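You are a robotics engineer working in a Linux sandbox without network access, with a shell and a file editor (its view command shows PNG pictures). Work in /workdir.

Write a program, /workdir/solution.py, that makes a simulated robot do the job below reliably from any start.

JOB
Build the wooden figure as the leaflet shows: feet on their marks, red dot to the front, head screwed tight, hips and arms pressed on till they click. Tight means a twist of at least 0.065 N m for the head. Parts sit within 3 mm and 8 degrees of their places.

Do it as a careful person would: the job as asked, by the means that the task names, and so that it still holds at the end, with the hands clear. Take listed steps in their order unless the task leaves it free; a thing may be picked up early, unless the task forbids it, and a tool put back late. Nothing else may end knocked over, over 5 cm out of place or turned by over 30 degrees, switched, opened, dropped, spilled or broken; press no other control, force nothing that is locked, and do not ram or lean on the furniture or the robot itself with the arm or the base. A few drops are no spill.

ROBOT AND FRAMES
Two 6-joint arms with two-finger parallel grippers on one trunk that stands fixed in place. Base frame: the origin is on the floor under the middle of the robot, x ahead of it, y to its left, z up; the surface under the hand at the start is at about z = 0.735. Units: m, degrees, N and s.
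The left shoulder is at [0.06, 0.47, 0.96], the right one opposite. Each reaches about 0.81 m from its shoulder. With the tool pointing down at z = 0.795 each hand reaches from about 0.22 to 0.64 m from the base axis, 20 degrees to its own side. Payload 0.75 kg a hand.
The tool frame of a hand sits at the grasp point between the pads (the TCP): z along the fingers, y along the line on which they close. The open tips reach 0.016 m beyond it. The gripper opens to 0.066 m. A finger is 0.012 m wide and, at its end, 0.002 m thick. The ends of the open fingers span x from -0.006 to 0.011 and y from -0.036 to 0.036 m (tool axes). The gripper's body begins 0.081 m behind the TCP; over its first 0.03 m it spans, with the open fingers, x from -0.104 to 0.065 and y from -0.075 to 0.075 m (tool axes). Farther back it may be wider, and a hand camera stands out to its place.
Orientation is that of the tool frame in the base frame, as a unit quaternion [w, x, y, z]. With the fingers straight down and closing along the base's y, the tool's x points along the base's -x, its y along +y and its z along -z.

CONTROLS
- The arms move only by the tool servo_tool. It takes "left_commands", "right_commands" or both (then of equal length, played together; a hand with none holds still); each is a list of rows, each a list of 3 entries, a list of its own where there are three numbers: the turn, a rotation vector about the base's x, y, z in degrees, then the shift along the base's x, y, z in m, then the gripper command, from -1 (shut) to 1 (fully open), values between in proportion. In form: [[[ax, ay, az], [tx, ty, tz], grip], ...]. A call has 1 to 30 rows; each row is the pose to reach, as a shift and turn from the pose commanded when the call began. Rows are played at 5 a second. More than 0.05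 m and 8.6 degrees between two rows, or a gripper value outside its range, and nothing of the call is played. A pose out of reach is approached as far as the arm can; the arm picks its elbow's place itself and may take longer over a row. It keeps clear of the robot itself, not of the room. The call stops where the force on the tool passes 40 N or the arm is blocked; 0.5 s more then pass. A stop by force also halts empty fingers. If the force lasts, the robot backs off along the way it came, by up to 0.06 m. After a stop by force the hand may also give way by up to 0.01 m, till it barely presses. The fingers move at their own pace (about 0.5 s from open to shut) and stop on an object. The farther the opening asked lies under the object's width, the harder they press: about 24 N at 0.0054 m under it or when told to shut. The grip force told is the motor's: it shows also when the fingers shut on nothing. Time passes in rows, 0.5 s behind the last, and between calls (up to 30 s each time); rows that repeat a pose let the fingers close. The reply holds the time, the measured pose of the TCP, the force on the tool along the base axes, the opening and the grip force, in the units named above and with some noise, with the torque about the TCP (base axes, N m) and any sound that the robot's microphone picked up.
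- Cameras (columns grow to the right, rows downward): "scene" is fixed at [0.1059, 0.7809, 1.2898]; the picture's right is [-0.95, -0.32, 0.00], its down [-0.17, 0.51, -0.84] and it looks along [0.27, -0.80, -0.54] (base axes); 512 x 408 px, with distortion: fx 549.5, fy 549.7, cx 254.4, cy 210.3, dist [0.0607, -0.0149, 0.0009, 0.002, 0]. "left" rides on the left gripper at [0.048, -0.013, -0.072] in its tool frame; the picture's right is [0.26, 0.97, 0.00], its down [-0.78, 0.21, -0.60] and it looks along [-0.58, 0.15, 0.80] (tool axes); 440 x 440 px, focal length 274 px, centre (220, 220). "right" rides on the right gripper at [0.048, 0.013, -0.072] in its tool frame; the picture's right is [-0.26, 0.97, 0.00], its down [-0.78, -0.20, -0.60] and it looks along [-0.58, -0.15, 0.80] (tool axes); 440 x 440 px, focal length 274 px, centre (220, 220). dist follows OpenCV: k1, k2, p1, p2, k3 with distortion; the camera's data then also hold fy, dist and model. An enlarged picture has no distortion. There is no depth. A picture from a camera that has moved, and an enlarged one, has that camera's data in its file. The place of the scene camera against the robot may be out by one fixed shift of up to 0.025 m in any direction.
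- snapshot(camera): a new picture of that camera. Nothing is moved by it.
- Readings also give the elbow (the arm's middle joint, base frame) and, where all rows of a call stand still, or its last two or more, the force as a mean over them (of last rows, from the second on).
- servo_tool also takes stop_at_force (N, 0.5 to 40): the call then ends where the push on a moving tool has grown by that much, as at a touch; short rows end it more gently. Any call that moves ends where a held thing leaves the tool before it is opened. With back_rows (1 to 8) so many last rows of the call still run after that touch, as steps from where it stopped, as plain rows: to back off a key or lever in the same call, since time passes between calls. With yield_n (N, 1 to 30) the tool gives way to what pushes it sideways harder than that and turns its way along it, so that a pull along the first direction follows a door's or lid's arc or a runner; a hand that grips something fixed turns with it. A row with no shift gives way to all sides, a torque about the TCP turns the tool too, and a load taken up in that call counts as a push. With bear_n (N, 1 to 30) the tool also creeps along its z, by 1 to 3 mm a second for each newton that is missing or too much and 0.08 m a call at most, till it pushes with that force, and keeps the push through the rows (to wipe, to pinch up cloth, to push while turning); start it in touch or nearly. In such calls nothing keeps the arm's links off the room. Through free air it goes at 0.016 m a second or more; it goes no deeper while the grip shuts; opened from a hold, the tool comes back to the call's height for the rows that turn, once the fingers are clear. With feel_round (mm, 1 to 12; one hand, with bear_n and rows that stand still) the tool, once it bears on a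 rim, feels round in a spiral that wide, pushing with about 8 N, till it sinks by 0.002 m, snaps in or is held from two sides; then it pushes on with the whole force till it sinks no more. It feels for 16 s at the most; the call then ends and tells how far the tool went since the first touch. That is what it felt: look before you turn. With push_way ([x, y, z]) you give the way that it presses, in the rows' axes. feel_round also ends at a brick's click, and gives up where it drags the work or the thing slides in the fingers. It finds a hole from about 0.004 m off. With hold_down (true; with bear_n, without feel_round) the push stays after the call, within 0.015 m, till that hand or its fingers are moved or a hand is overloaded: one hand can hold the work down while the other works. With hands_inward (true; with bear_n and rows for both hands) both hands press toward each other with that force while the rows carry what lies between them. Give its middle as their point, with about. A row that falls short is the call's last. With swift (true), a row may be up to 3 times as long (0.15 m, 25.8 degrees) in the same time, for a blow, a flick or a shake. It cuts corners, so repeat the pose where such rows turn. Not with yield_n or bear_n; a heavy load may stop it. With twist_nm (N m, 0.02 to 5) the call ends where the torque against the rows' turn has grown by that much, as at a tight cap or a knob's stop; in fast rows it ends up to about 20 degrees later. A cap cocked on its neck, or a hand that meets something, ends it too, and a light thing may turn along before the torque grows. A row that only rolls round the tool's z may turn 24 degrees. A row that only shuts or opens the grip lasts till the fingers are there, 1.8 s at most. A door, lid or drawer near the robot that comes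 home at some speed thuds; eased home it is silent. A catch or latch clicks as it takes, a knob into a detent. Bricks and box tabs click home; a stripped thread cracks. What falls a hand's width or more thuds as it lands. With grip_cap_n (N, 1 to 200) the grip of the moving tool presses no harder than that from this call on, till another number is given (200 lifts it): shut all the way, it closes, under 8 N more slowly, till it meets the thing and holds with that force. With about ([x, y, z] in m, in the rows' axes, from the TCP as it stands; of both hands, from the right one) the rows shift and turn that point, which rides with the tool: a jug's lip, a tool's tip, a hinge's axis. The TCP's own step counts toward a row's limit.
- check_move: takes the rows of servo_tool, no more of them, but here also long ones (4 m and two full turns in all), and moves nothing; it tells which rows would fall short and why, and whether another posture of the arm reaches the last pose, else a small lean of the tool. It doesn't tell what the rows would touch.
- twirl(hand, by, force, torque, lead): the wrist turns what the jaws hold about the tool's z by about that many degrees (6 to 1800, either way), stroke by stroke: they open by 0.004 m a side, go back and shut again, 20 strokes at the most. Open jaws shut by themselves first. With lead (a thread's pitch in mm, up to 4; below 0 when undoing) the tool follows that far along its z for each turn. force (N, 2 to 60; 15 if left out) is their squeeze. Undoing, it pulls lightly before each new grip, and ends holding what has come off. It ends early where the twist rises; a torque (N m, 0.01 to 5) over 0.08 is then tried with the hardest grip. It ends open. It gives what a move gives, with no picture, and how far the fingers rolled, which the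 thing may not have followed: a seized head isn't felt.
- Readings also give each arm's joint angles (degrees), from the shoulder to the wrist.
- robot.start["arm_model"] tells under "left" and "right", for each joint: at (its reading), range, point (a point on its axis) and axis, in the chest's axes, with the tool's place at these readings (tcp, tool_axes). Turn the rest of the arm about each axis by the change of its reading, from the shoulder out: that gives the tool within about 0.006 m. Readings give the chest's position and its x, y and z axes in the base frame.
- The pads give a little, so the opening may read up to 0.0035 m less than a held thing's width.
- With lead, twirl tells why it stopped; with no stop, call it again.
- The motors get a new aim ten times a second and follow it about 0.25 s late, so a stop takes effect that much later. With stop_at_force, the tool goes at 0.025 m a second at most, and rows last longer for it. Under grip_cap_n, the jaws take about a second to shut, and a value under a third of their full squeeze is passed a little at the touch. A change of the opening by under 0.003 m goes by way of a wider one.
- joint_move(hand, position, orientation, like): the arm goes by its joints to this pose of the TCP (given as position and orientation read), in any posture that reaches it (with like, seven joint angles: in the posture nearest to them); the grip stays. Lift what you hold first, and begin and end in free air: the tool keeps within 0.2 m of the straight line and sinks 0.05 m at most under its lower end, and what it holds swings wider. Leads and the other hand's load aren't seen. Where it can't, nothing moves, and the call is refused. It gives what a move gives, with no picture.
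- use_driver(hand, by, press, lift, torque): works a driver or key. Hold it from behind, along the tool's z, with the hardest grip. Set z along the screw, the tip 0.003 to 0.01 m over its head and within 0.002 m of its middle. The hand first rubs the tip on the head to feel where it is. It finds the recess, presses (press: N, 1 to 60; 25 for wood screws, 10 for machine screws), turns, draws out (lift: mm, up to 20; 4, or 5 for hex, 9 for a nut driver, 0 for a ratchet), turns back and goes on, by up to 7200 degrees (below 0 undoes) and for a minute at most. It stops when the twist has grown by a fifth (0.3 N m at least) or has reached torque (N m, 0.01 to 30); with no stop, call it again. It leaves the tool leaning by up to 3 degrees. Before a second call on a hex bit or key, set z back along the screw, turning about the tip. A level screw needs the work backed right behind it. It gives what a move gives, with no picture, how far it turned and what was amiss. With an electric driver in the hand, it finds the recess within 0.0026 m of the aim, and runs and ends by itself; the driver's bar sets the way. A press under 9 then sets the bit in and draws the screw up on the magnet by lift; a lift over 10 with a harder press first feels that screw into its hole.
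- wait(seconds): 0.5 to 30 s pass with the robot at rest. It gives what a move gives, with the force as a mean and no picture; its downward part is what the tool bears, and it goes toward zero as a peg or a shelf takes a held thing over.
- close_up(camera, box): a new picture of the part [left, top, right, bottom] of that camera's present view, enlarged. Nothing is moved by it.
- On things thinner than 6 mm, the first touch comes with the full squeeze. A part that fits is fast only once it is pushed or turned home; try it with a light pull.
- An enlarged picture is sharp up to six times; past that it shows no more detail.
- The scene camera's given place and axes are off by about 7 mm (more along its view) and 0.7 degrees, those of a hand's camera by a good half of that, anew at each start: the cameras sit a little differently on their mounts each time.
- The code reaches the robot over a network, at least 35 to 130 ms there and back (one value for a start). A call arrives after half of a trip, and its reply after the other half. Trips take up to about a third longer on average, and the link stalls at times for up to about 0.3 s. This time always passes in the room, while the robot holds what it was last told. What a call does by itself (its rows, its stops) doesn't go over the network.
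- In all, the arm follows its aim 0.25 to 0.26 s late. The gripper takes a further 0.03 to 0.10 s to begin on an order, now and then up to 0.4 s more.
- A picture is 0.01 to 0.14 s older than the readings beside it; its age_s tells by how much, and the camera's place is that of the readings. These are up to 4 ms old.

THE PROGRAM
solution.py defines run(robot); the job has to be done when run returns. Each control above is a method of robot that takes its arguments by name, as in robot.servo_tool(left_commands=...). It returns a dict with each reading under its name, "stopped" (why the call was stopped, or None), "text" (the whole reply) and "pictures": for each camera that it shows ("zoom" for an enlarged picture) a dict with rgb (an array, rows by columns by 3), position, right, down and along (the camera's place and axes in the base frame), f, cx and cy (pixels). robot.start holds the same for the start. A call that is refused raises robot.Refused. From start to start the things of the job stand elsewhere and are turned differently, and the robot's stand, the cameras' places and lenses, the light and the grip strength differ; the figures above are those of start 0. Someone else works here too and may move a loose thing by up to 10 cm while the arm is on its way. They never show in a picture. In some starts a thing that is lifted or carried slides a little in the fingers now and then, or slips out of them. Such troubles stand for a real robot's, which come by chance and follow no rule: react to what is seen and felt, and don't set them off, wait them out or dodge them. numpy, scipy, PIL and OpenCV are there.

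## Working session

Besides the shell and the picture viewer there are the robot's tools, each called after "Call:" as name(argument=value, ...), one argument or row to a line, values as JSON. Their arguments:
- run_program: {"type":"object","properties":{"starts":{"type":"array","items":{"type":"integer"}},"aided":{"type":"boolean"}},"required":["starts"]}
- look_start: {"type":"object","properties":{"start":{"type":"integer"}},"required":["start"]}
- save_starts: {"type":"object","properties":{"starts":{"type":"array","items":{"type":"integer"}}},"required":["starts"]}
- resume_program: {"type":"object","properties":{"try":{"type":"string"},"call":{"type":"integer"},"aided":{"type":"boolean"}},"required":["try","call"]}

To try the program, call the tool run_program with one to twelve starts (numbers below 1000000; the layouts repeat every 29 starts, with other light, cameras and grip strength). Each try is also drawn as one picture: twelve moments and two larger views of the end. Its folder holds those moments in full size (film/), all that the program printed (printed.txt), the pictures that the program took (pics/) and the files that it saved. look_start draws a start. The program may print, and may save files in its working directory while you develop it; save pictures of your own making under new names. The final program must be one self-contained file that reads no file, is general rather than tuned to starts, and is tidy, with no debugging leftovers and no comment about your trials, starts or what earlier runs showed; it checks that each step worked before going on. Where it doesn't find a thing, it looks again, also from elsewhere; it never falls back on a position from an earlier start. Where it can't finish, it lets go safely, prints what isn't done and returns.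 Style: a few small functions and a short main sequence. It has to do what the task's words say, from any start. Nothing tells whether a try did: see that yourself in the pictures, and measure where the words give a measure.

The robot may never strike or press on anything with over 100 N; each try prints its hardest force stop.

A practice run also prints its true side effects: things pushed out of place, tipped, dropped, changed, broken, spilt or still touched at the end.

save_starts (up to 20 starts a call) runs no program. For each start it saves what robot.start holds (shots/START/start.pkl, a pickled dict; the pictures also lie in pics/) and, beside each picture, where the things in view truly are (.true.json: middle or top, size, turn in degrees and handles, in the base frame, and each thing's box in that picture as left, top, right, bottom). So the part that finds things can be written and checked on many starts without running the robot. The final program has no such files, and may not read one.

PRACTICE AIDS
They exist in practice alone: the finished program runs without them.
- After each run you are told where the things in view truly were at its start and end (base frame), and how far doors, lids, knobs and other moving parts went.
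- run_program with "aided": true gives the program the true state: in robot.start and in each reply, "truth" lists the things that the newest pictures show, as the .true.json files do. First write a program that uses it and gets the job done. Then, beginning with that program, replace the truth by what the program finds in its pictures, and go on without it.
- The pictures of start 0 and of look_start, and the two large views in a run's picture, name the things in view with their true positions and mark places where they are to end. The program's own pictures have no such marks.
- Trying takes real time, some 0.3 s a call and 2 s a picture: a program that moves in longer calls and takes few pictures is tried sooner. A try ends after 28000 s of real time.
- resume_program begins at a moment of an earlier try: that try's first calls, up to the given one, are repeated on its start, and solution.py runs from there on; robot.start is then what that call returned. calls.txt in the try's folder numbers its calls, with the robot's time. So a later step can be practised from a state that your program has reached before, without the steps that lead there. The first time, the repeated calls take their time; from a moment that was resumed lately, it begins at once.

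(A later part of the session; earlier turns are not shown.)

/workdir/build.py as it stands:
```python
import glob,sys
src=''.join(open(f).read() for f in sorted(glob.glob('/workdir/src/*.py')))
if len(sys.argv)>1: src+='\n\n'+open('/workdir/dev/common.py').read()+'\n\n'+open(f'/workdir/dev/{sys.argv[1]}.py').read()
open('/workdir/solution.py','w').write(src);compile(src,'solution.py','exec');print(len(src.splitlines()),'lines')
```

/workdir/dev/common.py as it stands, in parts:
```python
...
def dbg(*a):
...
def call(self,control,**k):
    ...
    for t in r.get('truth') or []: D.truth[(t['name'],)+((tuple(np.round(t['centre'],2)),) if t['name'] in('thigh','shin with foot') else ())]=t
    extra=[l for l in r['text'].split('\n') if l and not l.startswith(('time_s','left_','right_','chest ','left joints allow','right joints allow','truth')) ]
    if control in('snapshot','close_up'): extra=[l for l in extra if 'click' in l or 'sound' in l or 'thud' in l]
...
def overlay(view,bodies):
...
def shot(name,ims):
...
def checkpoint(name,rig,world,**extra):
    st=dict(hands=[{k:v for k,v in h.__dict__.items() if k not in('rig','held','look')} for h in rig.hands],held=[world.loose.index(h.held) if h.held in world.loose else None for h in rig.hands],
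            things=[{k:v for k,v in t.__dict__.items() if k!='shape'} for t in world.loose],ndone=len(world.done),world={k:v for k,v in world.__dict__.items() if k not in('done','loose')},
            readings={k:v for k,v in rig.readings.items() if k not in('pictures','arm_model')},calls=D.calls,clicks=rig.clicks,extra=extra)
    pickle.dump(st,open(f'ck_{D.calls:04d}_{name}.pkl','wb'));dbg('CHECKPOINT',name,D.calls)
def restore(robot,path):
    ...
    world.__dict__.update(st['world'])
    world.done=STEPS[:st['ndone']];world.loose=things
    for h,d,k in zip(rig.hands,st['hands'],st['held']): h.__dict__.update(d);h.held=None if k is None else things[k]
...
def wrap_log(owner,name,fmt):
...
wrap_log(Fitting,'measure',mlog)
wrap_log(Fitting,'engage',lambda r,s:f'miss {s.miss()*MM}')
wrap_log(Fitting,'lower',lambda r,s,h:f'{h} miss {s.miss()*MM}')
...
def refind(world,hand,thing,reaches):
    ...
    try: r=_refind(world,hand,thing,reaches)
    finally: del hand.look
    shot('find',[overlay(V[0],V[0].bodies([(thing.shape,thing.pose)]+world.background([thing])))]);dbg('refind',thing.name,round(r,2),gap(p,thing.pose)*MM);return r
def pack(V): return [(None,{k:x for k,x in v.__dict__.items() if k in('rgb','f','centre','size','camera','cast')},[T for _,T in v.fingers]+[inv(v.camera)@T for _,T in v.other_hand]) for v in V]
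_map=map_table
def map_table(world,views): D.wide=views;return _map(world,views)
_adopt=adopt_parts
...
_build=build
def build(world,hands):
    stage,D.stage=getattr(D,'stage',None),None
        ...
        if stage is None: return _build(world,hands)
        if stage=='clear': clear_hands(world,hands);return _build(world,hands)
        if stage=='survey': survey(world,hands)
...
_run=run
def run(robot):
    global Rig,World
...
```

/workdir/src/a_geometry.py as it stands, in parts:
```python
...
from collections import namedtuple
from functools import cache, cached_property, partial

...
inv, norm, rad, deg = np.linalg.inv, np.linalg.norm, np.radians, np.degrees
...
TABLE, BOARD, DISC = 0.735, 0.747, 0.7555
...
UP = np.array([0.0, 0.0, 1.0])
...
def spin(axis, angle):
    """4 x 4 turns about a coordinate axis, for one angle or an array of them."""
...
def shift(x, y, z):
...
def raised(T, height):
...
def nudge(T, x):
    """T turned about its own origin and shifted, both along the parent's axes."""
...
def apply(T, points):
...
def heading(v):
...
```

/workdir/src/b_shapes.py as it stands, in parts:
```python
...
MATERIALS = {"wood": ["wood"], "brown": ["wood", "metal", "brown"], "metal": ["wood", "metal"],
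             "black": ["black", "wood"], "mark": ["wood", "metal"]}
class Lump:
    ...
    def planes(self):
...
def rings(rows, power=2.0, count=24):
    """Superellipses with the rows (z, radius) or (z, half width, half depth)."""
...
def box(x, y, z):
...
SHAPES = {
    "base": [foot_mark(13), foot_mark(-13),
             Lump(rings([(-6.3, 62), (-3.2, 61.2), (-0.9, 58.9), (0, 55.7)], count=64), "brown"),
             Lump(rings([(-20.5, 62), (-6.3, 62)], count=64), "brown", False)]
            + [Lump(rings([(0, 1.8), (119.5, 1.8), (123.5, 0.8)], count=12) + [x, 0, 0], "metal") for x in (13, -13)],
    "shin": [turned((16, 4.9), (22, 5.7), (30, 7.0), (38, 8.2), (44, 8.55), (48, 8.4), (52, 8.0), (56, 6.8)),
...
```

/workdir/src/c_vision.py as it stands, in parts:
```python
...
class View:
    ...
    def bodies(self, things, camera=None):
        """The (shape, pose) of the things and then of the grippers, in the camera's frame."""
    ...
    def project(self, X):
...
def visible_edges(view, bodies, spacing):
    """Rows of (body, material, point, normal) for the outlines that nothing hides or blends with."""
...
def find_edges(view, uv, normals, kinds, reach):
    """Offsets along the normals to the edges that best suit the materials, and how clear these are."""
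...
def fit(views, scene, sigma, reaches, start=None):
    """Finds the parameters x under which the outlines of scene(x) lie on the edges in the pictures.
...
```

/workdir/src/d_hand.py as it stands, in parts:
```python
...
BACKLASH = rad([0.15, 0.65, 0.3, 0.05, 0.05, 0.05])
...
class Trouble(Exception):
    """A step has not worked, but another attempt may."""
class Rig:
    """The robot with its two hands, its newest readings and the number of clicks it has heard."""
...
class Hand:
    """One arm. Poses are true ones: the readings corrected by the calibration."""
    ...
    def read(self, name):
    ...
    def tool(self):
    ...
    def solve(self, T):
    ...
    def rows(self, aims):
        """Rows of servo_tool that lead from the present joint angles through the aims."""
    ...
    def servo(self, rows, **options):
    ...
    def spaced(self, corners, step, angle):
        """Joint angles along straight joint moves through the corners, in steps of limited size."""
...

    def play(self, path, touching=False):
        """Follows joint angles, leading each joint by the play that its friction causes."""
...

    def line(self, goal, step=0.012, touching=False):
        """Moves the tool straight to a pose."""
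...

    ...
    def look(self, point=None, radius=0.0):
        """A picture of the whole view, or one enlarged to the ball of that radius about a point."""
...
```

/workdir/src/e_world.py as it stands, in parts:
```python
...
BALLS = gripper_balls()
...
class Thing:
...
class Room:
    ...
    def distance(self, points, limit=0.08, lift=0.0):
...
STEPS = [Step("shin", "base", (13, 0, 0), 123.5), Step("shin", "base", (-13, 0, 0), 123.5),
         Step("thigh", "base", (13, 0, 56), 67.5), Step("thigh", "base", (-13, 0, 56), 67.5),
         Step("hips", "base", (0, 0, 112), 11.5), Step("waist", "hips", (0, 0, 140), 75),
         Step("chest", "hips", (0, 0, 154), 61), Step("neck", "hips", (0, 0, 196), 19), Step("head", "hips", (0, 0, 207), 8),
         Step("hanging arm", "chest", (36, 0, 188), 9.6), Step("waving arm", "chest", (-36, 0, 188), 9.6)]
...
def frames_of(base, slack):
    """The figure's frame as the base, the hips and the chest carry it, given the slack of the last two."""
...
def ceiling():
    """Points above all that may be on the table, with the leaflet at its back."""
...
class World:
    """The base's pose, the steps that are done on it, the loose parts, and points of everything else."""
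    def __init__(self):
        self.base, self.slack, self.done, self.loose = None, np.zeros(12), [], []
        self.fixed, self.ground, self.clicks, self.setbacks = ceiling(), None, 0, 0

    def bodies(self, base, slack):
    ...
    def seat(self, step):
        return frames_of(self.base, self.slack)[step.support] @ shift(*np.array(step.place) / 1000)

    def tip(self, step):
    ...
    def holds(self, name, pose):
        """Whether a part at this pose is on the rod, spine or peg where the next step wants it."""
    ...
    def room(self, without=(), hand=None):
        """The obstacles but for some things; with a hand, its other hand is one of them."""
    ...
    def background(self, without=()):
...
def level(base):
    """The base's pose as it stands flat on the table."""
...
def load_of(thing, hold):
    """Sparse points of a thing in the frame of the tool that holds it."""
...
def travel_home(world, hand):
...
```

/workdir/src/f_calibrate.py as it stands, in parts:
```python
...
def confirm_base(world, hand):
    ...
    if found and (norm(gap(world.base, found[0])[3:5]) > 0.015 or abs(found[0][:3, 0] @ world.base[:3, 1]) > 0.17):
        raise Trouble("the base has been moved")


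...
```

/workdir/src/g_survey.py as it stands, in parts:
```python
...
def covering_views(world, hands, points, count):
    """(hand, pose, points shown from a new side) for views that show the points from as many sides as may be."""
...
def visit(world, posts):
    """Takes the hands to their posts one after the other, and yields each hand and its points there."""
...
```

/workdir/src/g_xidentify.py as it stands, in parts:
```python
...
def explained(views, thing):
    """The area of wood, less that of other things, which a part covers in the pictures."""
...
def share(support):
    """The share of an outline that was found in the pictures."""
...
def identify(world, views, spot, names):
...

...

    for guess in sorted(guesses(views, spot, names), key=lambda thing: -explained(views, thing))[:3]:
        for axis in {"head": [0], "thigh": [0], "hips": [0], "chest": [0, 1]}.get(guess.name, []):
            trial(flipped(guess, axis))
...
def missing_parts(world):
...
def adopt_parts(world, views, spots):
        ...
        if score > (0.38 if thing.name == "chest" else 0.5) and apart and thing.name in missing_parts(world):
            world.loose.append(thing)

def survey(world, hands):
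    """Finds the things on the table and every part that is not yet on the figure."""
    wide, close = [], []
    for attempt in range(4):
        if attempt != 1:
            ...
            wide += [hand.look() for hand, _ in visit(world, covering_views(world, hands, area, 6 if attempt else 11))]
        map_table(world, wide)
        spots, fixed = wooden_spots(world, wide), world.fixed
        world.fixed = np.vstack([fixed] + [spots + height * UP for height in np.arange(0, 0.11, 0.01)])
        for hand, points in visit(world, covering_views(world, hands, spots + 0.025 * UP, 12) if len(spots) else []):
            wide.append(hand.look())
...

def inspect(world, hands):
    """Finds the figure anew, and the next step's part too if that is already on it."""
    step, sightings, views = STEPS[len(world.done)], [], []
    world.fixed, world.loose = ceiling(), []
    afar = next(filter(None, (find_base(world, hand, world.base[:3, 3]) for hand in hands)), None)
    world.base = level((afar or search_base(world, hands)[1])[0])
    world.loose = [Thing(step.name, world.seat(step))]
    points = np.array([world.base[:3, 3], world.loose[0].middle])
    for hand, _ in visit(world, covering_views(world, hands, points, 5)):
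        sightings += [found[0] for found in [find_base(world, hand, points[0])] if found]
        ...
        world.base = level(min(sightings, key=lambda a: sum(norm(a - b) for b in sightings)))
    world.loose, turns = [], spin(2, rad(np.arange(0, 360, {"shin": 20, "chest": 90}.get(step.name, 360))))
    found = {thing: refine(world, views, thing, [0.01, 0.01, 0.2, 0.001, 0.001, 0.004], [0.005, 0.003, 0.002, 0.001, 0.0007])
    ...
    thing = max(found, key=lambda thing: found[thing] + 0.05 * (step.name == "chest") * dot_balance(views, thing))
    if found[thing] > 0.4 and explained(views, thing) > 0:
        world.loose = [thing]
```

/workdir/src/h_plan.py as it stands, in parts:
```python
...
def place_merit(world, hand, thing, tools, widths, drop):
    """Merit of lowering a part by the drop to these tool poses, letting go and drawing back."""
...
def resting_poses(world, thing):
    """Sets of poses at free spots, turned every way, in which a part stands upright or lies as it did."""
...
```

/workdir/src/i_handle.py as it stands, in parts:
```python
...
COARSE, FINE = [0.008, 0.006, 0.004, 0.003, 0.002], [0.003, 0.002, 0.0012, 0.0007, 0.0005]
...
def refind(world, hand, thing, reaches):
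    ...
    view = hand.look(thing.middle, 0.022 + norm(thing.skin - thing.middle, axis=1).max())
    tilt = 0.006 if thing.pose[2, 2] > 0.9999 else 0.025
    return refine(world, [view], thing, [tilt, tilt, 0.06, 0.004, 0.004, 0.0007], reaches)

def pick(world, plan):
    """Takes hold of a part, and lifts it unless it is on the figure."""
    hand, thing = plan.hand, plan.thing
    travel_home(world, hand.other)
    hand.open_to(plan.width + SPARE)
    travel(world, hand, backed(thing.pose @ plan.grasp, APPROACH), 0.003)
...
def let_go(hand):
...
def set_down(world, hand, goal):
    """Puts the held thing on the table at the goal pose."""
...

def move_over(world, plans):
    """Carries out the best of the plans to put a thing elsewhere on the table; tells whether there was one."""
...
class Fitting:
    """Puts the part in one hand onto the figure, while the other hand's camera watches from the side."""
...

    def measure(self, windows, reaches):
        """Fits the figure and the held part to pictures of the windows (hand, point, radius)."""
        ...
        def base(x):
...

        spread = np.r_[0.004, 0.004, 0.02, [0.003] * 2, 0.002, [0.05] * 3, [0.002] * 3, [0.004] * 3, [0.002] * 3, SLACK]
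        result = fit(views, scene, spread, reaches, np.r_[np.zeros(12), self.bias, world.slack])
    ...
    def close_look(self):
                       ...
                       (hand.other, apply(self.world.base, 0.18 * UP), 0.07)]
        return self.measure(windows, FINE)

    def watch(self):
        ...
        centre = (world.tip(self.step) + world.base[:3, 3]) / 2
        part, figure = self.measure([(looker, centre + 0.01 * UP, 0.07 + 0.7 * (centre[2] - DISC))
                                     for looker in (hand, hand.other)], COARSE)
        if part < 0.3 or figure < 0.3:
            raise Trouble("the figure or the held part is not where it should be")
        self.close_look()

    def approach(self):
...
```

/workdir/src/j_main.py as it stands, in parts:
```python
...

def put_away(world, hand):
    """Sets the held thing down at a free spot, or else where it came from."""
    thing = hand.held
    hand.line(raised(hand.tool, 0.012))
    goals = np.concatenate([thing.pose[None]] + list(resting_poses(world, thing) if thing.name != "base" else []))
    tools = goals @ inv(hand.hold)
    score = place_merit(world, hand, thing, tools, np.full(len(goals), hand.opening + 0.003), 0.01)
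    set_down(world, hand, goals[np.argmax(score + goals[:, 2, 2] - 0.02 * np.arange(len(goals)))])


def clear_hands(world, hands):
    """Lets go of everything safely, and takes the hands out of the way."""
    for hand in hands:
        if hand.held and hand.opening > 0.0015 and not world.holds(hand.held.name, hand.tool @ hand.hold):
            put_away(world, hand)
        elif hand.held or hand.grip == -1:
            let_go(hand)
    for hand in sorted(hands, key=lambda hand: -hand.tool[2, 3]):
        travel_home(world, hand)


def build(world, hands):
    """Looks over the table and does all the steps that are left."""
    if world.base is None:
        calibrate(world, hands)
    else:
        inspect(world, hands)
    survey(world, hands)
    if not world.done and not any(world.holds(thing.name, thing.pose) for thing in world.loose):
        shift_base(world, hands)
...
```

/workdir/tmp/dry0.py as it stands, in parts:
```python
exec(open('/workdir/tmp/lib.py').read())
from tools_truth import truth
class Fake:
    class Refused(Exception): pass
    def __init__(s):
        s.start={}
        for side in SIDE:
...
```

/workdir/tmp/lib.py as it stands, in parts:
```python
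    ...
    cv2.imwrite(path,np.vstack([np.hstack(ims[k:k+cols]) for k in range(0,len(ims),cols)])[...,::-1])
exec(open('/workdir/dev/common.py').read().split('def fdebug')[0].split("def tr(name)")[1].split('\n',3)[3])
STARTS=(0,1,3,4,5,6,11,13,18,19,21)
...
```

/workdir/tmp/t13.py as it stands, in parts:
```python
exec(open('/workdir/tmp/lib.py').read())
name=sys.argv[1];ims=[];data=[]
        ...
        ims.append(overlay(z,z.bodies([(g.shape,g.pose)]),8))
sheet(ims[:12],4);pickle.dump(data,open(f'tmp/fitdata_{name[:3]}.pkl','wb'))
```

View /workdir/tmp/m.png

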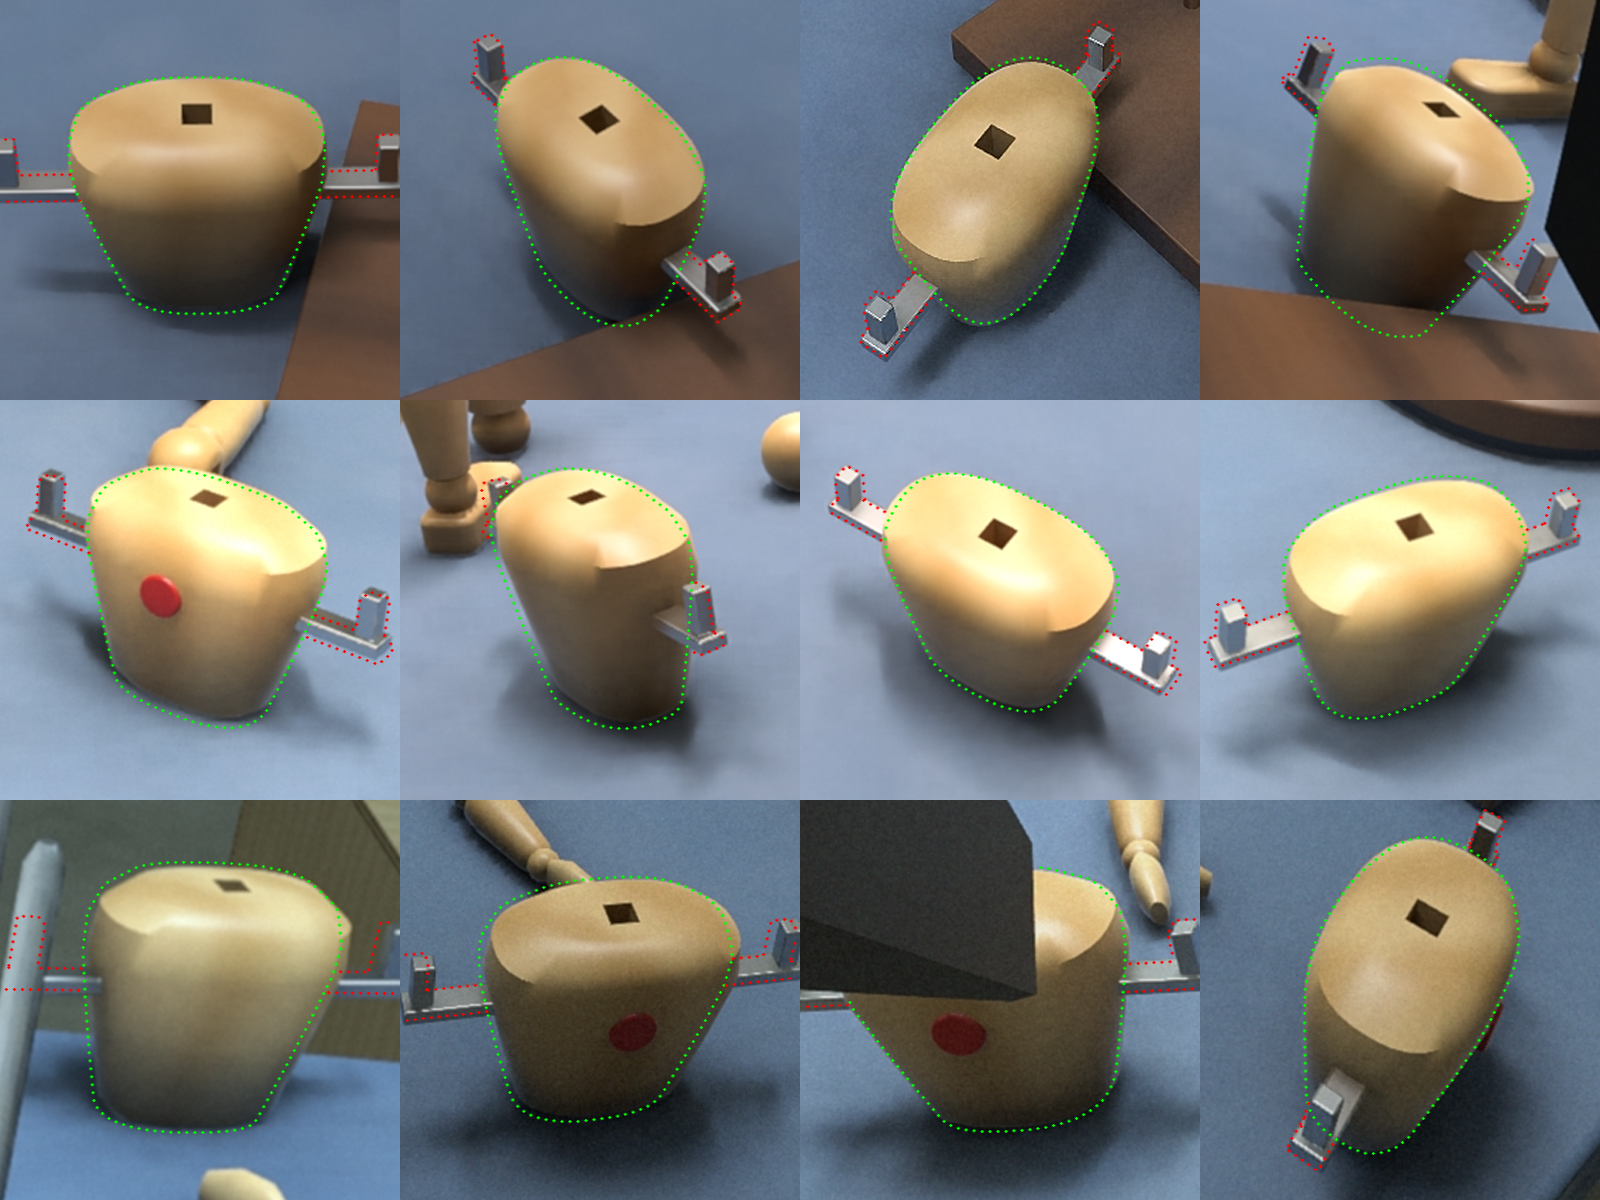

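```bash
cd /workdir; cat > tmp/shapefit.py <<'E'
exec(open('/workdir/tmp/lib.py').read())
from scipy.sparse import lil_matrix
def chest(p):
    zs=[0,10,20,28,34,p[17],42];rows=[(z,p[2*i],p[2*i+1]) for i,z in enumerate(zs)]
    return ([Lump(rings(rows,p[14],32))]+[Lump(box((20*s,p[15]*s),(-p[16],p[16]),(p[18],p[19])),"metal") for s in(1,-1)]
       +[Lump(box(((36-p[20])*s,(36+p[20])*s),(-p[20],p[20]),(p[19],p[21])),"metal") for s in(1,-1)])
P0={'chest':[15.9,10.1,18.9,11.7,21.6,13.3,23.6,14.4,24,14.7,22.3,12.7,18,10.3,2.5,39.6,2.6,39,23.6,25.4,1.95,35]}
name=sys.argv[1];make={'chest':chest}[name];p0=np.array(P0[name],float);p=p0.copy()
sets=[]
for path,pose,idx in pickle.load(open(f'tmp/fitdata_{name[:3]}.pkl','rb')):
    V=[v for v in load(path)[0] if v.f>=280];sets+=[[V[i],pose] for i in idx]
for it in range(4):
    shape=make(p);obs=[];sh=[]
    for s in sets:
        v,T=s;r=fit([v],lambda x:[v.bodies([(shape,nudge(T,x))])],[.004,.004,.01,.001,.001,.001],[.002,.001,.0007]);s[1]=T=nudge(T,r.x);sh.append(share([r.support[0][0]]))
        if sh[-1]<.35: continue
        B=v.bodies([(shape,T)]);rows=visible_edges(v,B,4);rows=rows[rows[:,0]==0];X=apply(B[0][1],rows[:,2:5]);uv=v.project(X);px=np.median(X[:,2])/v.f
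        m,tr=find_edges(v,uv,rows[:,5:],rows[:,1].astype(int),max(2.5,.001/px));k=tr>.5
        own=np.array([np.argmin([abs((l.planes[:,:3]@q+l.planes[:,3]).max())+(list(MATERIALS).index(l.kind)!=kk) for l in shape]) for q,kk in zip(rows[k,2:5],rows[k,1])])
        obs.append((v,B[0][1],rows[k,5:],((uv[k]+m[k,None]*rows[k,5:])*rows[k,5:]).sum(1),own,px))
    print(it,'share',np.mean(sh),len(obs))
    def res1(shape,o,x):
        v,T,n,h,own,px=o;r=np.zeros(len(h))
        for j,l in enumerate(shape):
            if (own==j).any(): r[own==j]=h[own==j]-(n[own==j]@v.project(apply(nudge(T,x*[.01,.01,.01,.001,.001,.001]),l.points)).T).max(1)
        return r*px*1000
    H=np.eye(len(p))*.3;g=(p0-p)*.3;sh2=[make(p+e*.02) for e in np.eye(len(p))]
    for o in obs:
        r=res1(shape,o,np.zeros(6));w=1/(1+(r/.25)**2)
        A=np.array([(r-res1(s2,o,np.zeros(6)))/.02 for s2 in sh2]).T;Bm=np.array([(r-res1(shape,o,e*.02))/.02 for e in np.eye(6)]).T
        C=inv((Bm.T*w)@Bm+np.diag([.3,.3,.3,.01,.01,3]));AB=(A.T*w)@Bm
        H+=(A.T*w)@A-AB@C@AB.T;g+=(A.T*w)@r-AB@C@((Bm.T*w)@r)
    p=p+np.linalg.solve(H,g);print(np.round(p,2).tolist())
E
python3 tmp/shapefit.py chest
```

```text
0 share 0.4822255630627373 73
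[15.82, 9.74, 19.0, 11.92, 21.57, 13.18, 23.77, 14.5, 24.04, 14.75, 22.69, 13.21, 17.77, 10.26, 2.46, 39.39, 2.55, 38.51, 23.66, 25.67, 1.84, 35.04]
1 share 0.537285869989577 79
[15.92, 9.46, 18.96, 11.87, 21.6, 13.3, 23.87, 14.5, 24.06, 14.76, 23.0, 13.55, 17.61, 10.21, 2.45, 39.25, 2.49, 38.17, 23.65, 25.98, 1.79, 35.07]
2 share 0.5694060777515321 80
[15.99, 9.21, 18.93, 11.82, 21.6, 13.3, 23.93, 14.53, 24.07, 14.74, 23.22, 13.77, 17.52, 10.17, 2.44, 39.15, 2.44, 37.93, 23.63, 26.21, 1.76, 35.1]
3 share 0.5960553528984855 81
[16.08, 8.99, 18.91, 11.77, 21.6, 13.3, 23.99, 14.54, 24.06, 14.71, 23.34, 13.9, 17.46, 10.15, 2.44, 39.1, 2.4, 37.79, 23.6, 26.37, 1.74, 35.13]
```

```bash
cd /workdir; cat > tmp/ed.py <<'E'
def sub(path,a,b,n=1):
    path='/workdir/'+path;s=open(path).read();assert s.count(a)>=1,(path,a);open(path,'w').write(s.replace(a,b) if n==0 else s.replace(a,b,n))
def between(path,a,b,new):
    path='/workdir/'+path;s=open(path).read();i=s.index(a);j=len(s) if b is None else s.index(b,i+1);open(path,'w').write(s[:i]+new+s[j:])
E
python3 - <<'E'
exec(open('/workdir/tmp/ed.py').read())
between('src/b_shapes.py','    "chest": [','    "neck"','''    "chest": [Lump(rings([(0, 16, 9.6), (10, 18.9, 11.8), (20, 21.6, 13.3), (28, 24, 14.5), (34, 24.1, 14.7),
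                          (37.8, 23.3, 13.9), (42, 17.5, 10.2)], 2.45, 32))]
             + [Lump(box((20 * s, 39.1 * s), (-2.4, 2.4), (23.6, 26.4)), "metal") for s in (1, -1)]
             + [Lump(box((34.2 * s, 37.8 * s), (-1.8, 1.8), (26.4, 35.1)), "metal") for s in (1, -1)],
''')
sub('src/a_geometry.py','from functools','from contextlib import suppress\nfrom functools')
# force stops in free air
between('src/d_hand.py','    def play(','    def line(','''    def play(self, path, touching=False, slow=False):
        """Follows joint angles, leading each joint by the play that its friction causes.

        Friction alone can trip the force limit of a stretched arm, so a path in free air goes on once more, slowly.
        """
        while len(path):
            start, lag, aims = self.q, self.lag, [self.q]
            for q, step in zip(path[:24], np.diff(np.vstack([start, path[:24]]), axis=0)):
                lag = np.clip(lag + 5 * step, -BACKLASH, BACKLASH)
                aims.append(q + lag - self.lag)
            aims = self.spaced(aims, 0.046, 8)[:29]
            stopped = self.servo(self.rows(np.vstack([aims, aims[-1]])))["stopped"]
            self.lag = self.lag + aims[-1] - self.q
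            if stopped or not touching:
                self.lag = np.clip(self.lag, -BACKLASH, BACKLASH)
            if stopped and (touching or slow or "force" not in stopped):
                raise Trouble(f"the {self.side} hand was stopped: {stopped}")
            if stopped:
                rest = path[norm(path[:24] - self.q, axis=1).argmin():]
                return self.play(self.spaced([self.q, *rest], 0.008, 2), slow=True)
            path = path[24:]

''')
# world
sub('src/e_world.py','''        self.fixed, self.ground, self.clicks, self.setbacks = ceiling(), None, 0, 0
''','''        self.fixed, self.ground, self.handled, self.clicks, self.setbacks = ceiling(), None, None, 0, 0
''')
sub('src/e_world.py','''        return frames_of(self.base, self.slack)[step.support] @ shift(*np.array(step.place) / 1000)
''','''        """The pose that the step's part is to have: on its support, and square to the base."""
        seat = frames_of(self.base, self.slack)[step.support] @ shift(*np.array(step.place) / 1000)
        return seat @ spin(2, heading((inv(seat) @ self.base)[:, 0]))
''')
sub('src/f_calibrate.py','''        raise Trouble("the base has been moved")''','''        world.base = level(found[0])
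        raise Trouble("the base has been moved")''')
sub('src/g_xidentify.py','''        map_table(world, wide)
        spots, fixed''','''        map_table(world, wide)
        world.loose = [thing for thing in world.loose if attempt or explained(wide, thing) > 0]
        spots, fixed''')
sub('src/g_xidentify.py','''    wide, close = [], []
    for attempt in range(4):''','''    wide, close = [], []
    for attempt in range(4):''')
sub('src/g_xidentify.py','''        for hand, points in visit(world, covering_views(world, hands, spots + 0.025 * UP, 12) if len(spots) else []):''',
'''        needed = len(spots) and missing_parts(world)
        for hand, points in visit(world, covering_views(world, hands, spots + 0.025 * UP, 12) if needed else []):''')
sub('src/g_xidentify.py','''    world.fixed, world.loose = ceiling(), []
    afar''','''    untouched = [thing for thing in world.loose if thing is not world.handled and thing.name != step.name]
    world.fixed, world.loose = ceiling(), untouched
    afar''')
sub('src/g_xidentify.py','''    world.loose = [Thing(step.name, world.seat(step))]
    points = np.array([world.base[:3, 3], world.loose[0].middle])
''','''    world.loose = untouched + [Thing(step.name, world.seat(step))]
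    points = np.array([world.base[:3, 3], world.loose[-1].middle])
''')
sub('src/g_xidentify.py','''    world.loose, turns = [], spin(''','''    world.loose, turns = untouched, spin(''')
sub('src/g_xidentify.py','''        world.loose = [thing]''','''        world.loose.append(thing)''')
sub('src/g_xidentify.py','''    if found[thing] > 0.4 and explained''','''    if found[thing] > 0.4 and explained''')
# handling
sub('src/i_handle.py','''    hand, thing = plan.hand, plan.thing
    travel_home(world, hand.other)
''','''    hand, thing, world.handled = plan.hand, plan.thing, plan.thing
    travel_home(world, hand.other)
''')
sub('src/i_handle.py','''    tilt = 0.006 if thing.pose[2, 2] > 0.9999 else 0.025
''','''    tilt = 0.006 if thing.pose[2, 2] > 0.9999 else 0.01
''')
sub('src/i_handle.py','''def move_over(''','''def put_away(world, hand):
    """Sets the held thing down where it came from or at a free spot; failing that, right below the hand."""
    thing = hand.held
    goals = np.concatenate([thing.pose[None]] + (resting_poses(world, thing) if thing.name != "base" else []))
    score = place_merit(world, hand, thing, goals @ inv(hand.hold), np.full(len(goals), hand.opening + 0.003), 0.01)
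    for goal in goals[np.argsort(0.02 * np.arange(len(goals)) - score - goals[:, 2, 2])[:3]]:
        with suppress(Trouble):
            hand.line(raised(hand.tool, 0.012))
            set_down(world, hand, goal)
        if not hand.held:
            return
    load = apply(hand.tool, np.vstack([load_of(thing, hand.hold), BALLS[:, :3]]))
    drops = np.arange(0, 0.4, 0.002)
    blocked = world.room([thing]).distance(load - drops[:, None, None] * UP).min(1) < 0.002
    with suppress(Trouble):
        hand.line(raised(hand.tool, -drops[blocked.argmax()]), 0.004, touching=True)
    let_go(hand)


def empty_hands(world, hands):
    """Lets go safely of whatever the hands hold."""
    for hand in hands:
        if hand.held and hand.opening > 0.0015 and not world.holds(hand.held.name, hand.tool @ hand.hold):
            put_away(world, hand)
        elif hand.held or hand.grip == -1:
            let_go(hand)


def move_over(''')
sub('src/i_handle.py','''                break
    finally:
        world.base''','''                break
    finally:
        with suppress(Trouble):
            empty_hands(world, hands)
        world.base''')
sub('src/i_handle.py','def measure(self, windows, reaches):','def measure(self, windows, reaches, yaw_spread=0.02):')
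sub('src/i_handle.py','np.r_[0.004, 0.004, 0.02, [0.003] * 2','np.r_[0.004, 0.004, yaw_spread, [0.003] * 2')
sub('src/i_handle.py','''        return self.measure(windows, FINE)
''','''        return self.measure(windows, FINE, 0.02 if self.step.support == "base" else 0.002)

    def look_at_marks(self):
        """Takes the base's turn from its marks alone, since the parts on it have play."""
        world = self.world
        marks, parts = apply(world.base, np.array([0, 0.009, 0])), world.background()[1:]
        views = [looker.look(marks, 0.04) for looker in (self.hand, self.hand.other)]

        def scene(x):
            things = [(SHAPES["base"][:2], world.base @ spin(2, x[0]))] + parts
            return [view.bodies(things, view.camera @ shift(*slip, 0)) for view, slip in zip(views, x[1:].reshape(2, 2))]

        result = fit(views, scene, [0.03] + [0.002] * 4, FINE)
        if share([support[0] for support in result.support]) > 0.5:
            world.base = world.base @ spin(2, result.x[0])
''')
sub('src/i_handle.py','''        part, figure = self.measure([(looker, centre + 0.01 * UP, 0.07 + 0.7 * (centre[2] - DISC))
                                     for looker in (hand, hand.other)], COARSE)
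        if part < 0.3 or figure < 0.3:
            raise Trouble("the figure or the held part is not where it should be")
        self.close_look()
''','''        windows = [(looker, centre + 0.01 * UP, 0.07 + 0.7 * (centre[2] - DISC)) for looker in (hand, hand.other)]
        if self.measure(windows, COARSE)[1] < 0.3:
            raise Trouble("the figure is not where it should be")
        if self.step.support != "base":
            self.look_at_marks()
        if self.close_look()[0] < 0.3:
            raise Trouble(f"the {self.thing.name} is not in the fingers as it should be")
''')
between('src/j_main.py','def put_away(','def build(','''def clear_hands(world, hands):
    """Lets go of everything, and takes the hands out of the way."""
    empty_hands(world, hands)
    for hand in sorted(hands, key=lambda hand: -hand.tool[2, 3]):
        travel_home(world, hand)


''')
sub('src/j_main.py','''    else:
        inspect(world, hands)''','''    else:
        clear_hands(world, hands)
        inspect(world, hands)''')
between('src/j_main.py','def run(',None,'''def keep_trying(task, world, hands):
    """Repeats a task after each setback till it is through, or till too many come without a step getting done."""
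    world.setbacks = 0
    while world.setbacks < 8:
        try:
            return task(world, hands)
        except (Trouble, ValueError, IndexError) as trouble:
            print("Setback:", trouble)
            world.setbacks += 1


def run(robot):
    hands, world = Rig(robot).hands, World()
    keep_trying(build, world, hands)
    keep_trying(clear_hands, world, hands)
    left = [step.name for step in STEPS[len(world.done):]]
    print("Not done: " + ", ".join(left) if left else "The figure is built.")
''')
# dev
sub('dev/common.py',"if stage=='clear': clear_hands(world,hands);return _build(world,hands)","if stage=='clear': return _build(world,hands)")
sub('dev/common.py',"wrap_log(Fitting,'engage'","""_lm=Fitting.look_at_marks
def lam(s):
    b=s.world.base;V=[];L=Hand.look;Hand.look=lambda *a:V.append(L(*a)) or V[-1]
    try: _lm(s)
    finally: Hand.look=L
    shot('marks',[overlay(v,v.bodies([(SHAPES['base'][:2],s.world.base)]+s.world.background()[1:])) for v in V]);dbg('marks',f'{deg(heading(b[:,0]))-180:.1f} -> {deg(heading(s.world.base[:,0]))-180:.1f}',tr('figure base'))
Fitting.look_at_marks=lam
wrap_log(Fitting,'engage'""")
sub('dev/common.py',"if l and not l.startswith(('time_s',","if l and not l.startswith(('stops so far','time_s',")
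sub('dev/common.py',"readings={k:v for k,v in rig.readings.items() if k not in('pictures','arm_model')}","readings={k:v for k,v in rig.readings.items() if k not in('pictures','arm_model') and 'times' not in k}")
sub('dev/common.py',"world={k:v for k,v in world.__dict__.items() if k not in('done','loose')}","world={k:v for k,v in world.__dict__.items() if k not in('done','loose','handled')},handled=world.loose.index(world.handled) if world.handled in world.loose else None")
sub('dev/common.py',"world.done=STEPS[:st['ndone']];world.loose=things","world.done=STEPS[:st['ndone']];world.loose=things;world.handled=None if st.get('handled') is None else things[st['handled']]")
E
sed -n '/^def inspect/,$p' src/g_xidentify.py; sed -n '/^def adopt_parts/,/^def inspect/p' src/g_xidentify.py; cat dev/full.py
```

```text
def inspect(world, hands):
    """Finds the figure anew, and the next step's part too if that is already on it."""
    step, sightings, views = STEPS[len(world.done)], [], []
    untouched = [thing for thing in world.loose if thing is not world.handled and thing.name != step.name]
    world.fixed, world.loose = ceiling(), untouched
    afar = next(filter(None, (find_base(world, hand, world.base[:3, 3]) for hand in hands)), None)
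    world.base = level((afar or search_base(world, hands)[1])[0])
    world.loose = untouched + [Thing(step.name, world.seat(step))]
    points = np.array([world.base[:3, 3], world.loose[-1].middle])
    for hand, _ in visit(world, covering_views(world, hands, points, 5)):
        sightings += [found[0] for found in [find_base(world, hand, points[0])] if found]
        views.append(hand.look(points[1], 0.075))
    if sightings:
        world.base = level(min(sightings, key=lambda a: sum(norm(a - b) for b in sightings)))
    world.loose, turns = untouched, spin(2, rad(np.arange(0, 360, {"shin": 20, "chest": 90}.get(step.name, 360))))
    found = {thing: refine(world, views, thing, [0.01, 0.01, 0.2, 0.001, 0.001, 0.004], [0.005, 0.003, 0.002, 0.001, 0.0007])
             for height in (0.002, 0.041)[:1 + (step.name == "chest")]
             for thing in (Thing(step.name, raised(world.seat(step) @ turn, height)) for turn in turns)}
    thing = max(found, key=lambda thing: found[thing] + 0.05 * (step.name == "chest") * dot_balance(views, thing))
    if found[thing] > 0.4 and explained(views, thing) > 0:
        world.loose.append(thing)
def adopt_parts(world, views, spots):
    """Adds to the loose parts those missing ones that the pictures show at the spots."""
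    names = sorted(set(missing_parts(world)))
    found = [identify(world, shown, spot, names) for spot in spots if len(shown := close_views(views, spot)) > 1]
    for thing, score in sorted(found, key=lambda f: -f[1]):
        apart = all(np.median(cKDTree(other.skin).query(thing.skin)[0]) > 0.006 for other in world.loose)
        if score > (0.38 if thing.name == "chest" else 0.5) and apart and thing.name in missing_parts(world):
            world.loose.append(thing)


def survey(world, hands):
    """Finds the things on the table and every part that is not yet on the figure."""
    wide, close = [], []
    for attempt in range(4):
        if attempt != 1:
            world.fixed = ceiling()
            area = plane((0.2, -0.32), (0.67, 0.43), 0.04, TABLE).reshape(-1, 3)
            wide += [hand.look() for hand, _ in visit(world, covering_views(world, hands, area, 6 if attempt else 11))]
        map_table(world, wide)
        world.loose = [thing for thing in world.loose if attempt or explained(wide, thing) > 0]
        spots, fixed = wooden_spots(world, wide), world.fixed
        world.fixed = np.vstack([fixed] + [spots + height * UP for height in np.arange(0, 0.11, 0.01)])
        needed = len(spots) and missing_parts(world)
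        for hand, points in visit(world, covering_views(world, hands, spots + 0.025 * UP, 12) if needed else []):
            wide.append(hand.look())
            close += [hand.look(point, 0.06) for point in points]
        adopt_parts(world, close, spots)
        if not missing_parts(world):
            return map_table(world, wide)
    raise Trouble(f"these parts are nowhere to be seen: {', '.join(missing_parts(world))}")


def inspect(world, hands):
```

```bash
cd /workdir; sed -i 's/if attempt or explained(wide, thing) > 0\]/if attempt or explained(wide, thing) >= 0]/' src/g_xidentify.py; python3 build.py full; python3 tmp/dry.py 0 2>&1 | tail -5; free -m
```

```text
2162 lines
  File "<string>", line 1840, in watch
  File "<string>", line 1819, in look_at_marks
  File "<string>", line 682, in look
  File "<string>", line 545, in call
AttributeError: 'Fake' object has no attribute 'close_up'
               total        used        free      shared  buff/cache   available
Mem:            3984         341        3090          13         788        3643
Swap:              0           0           0
```

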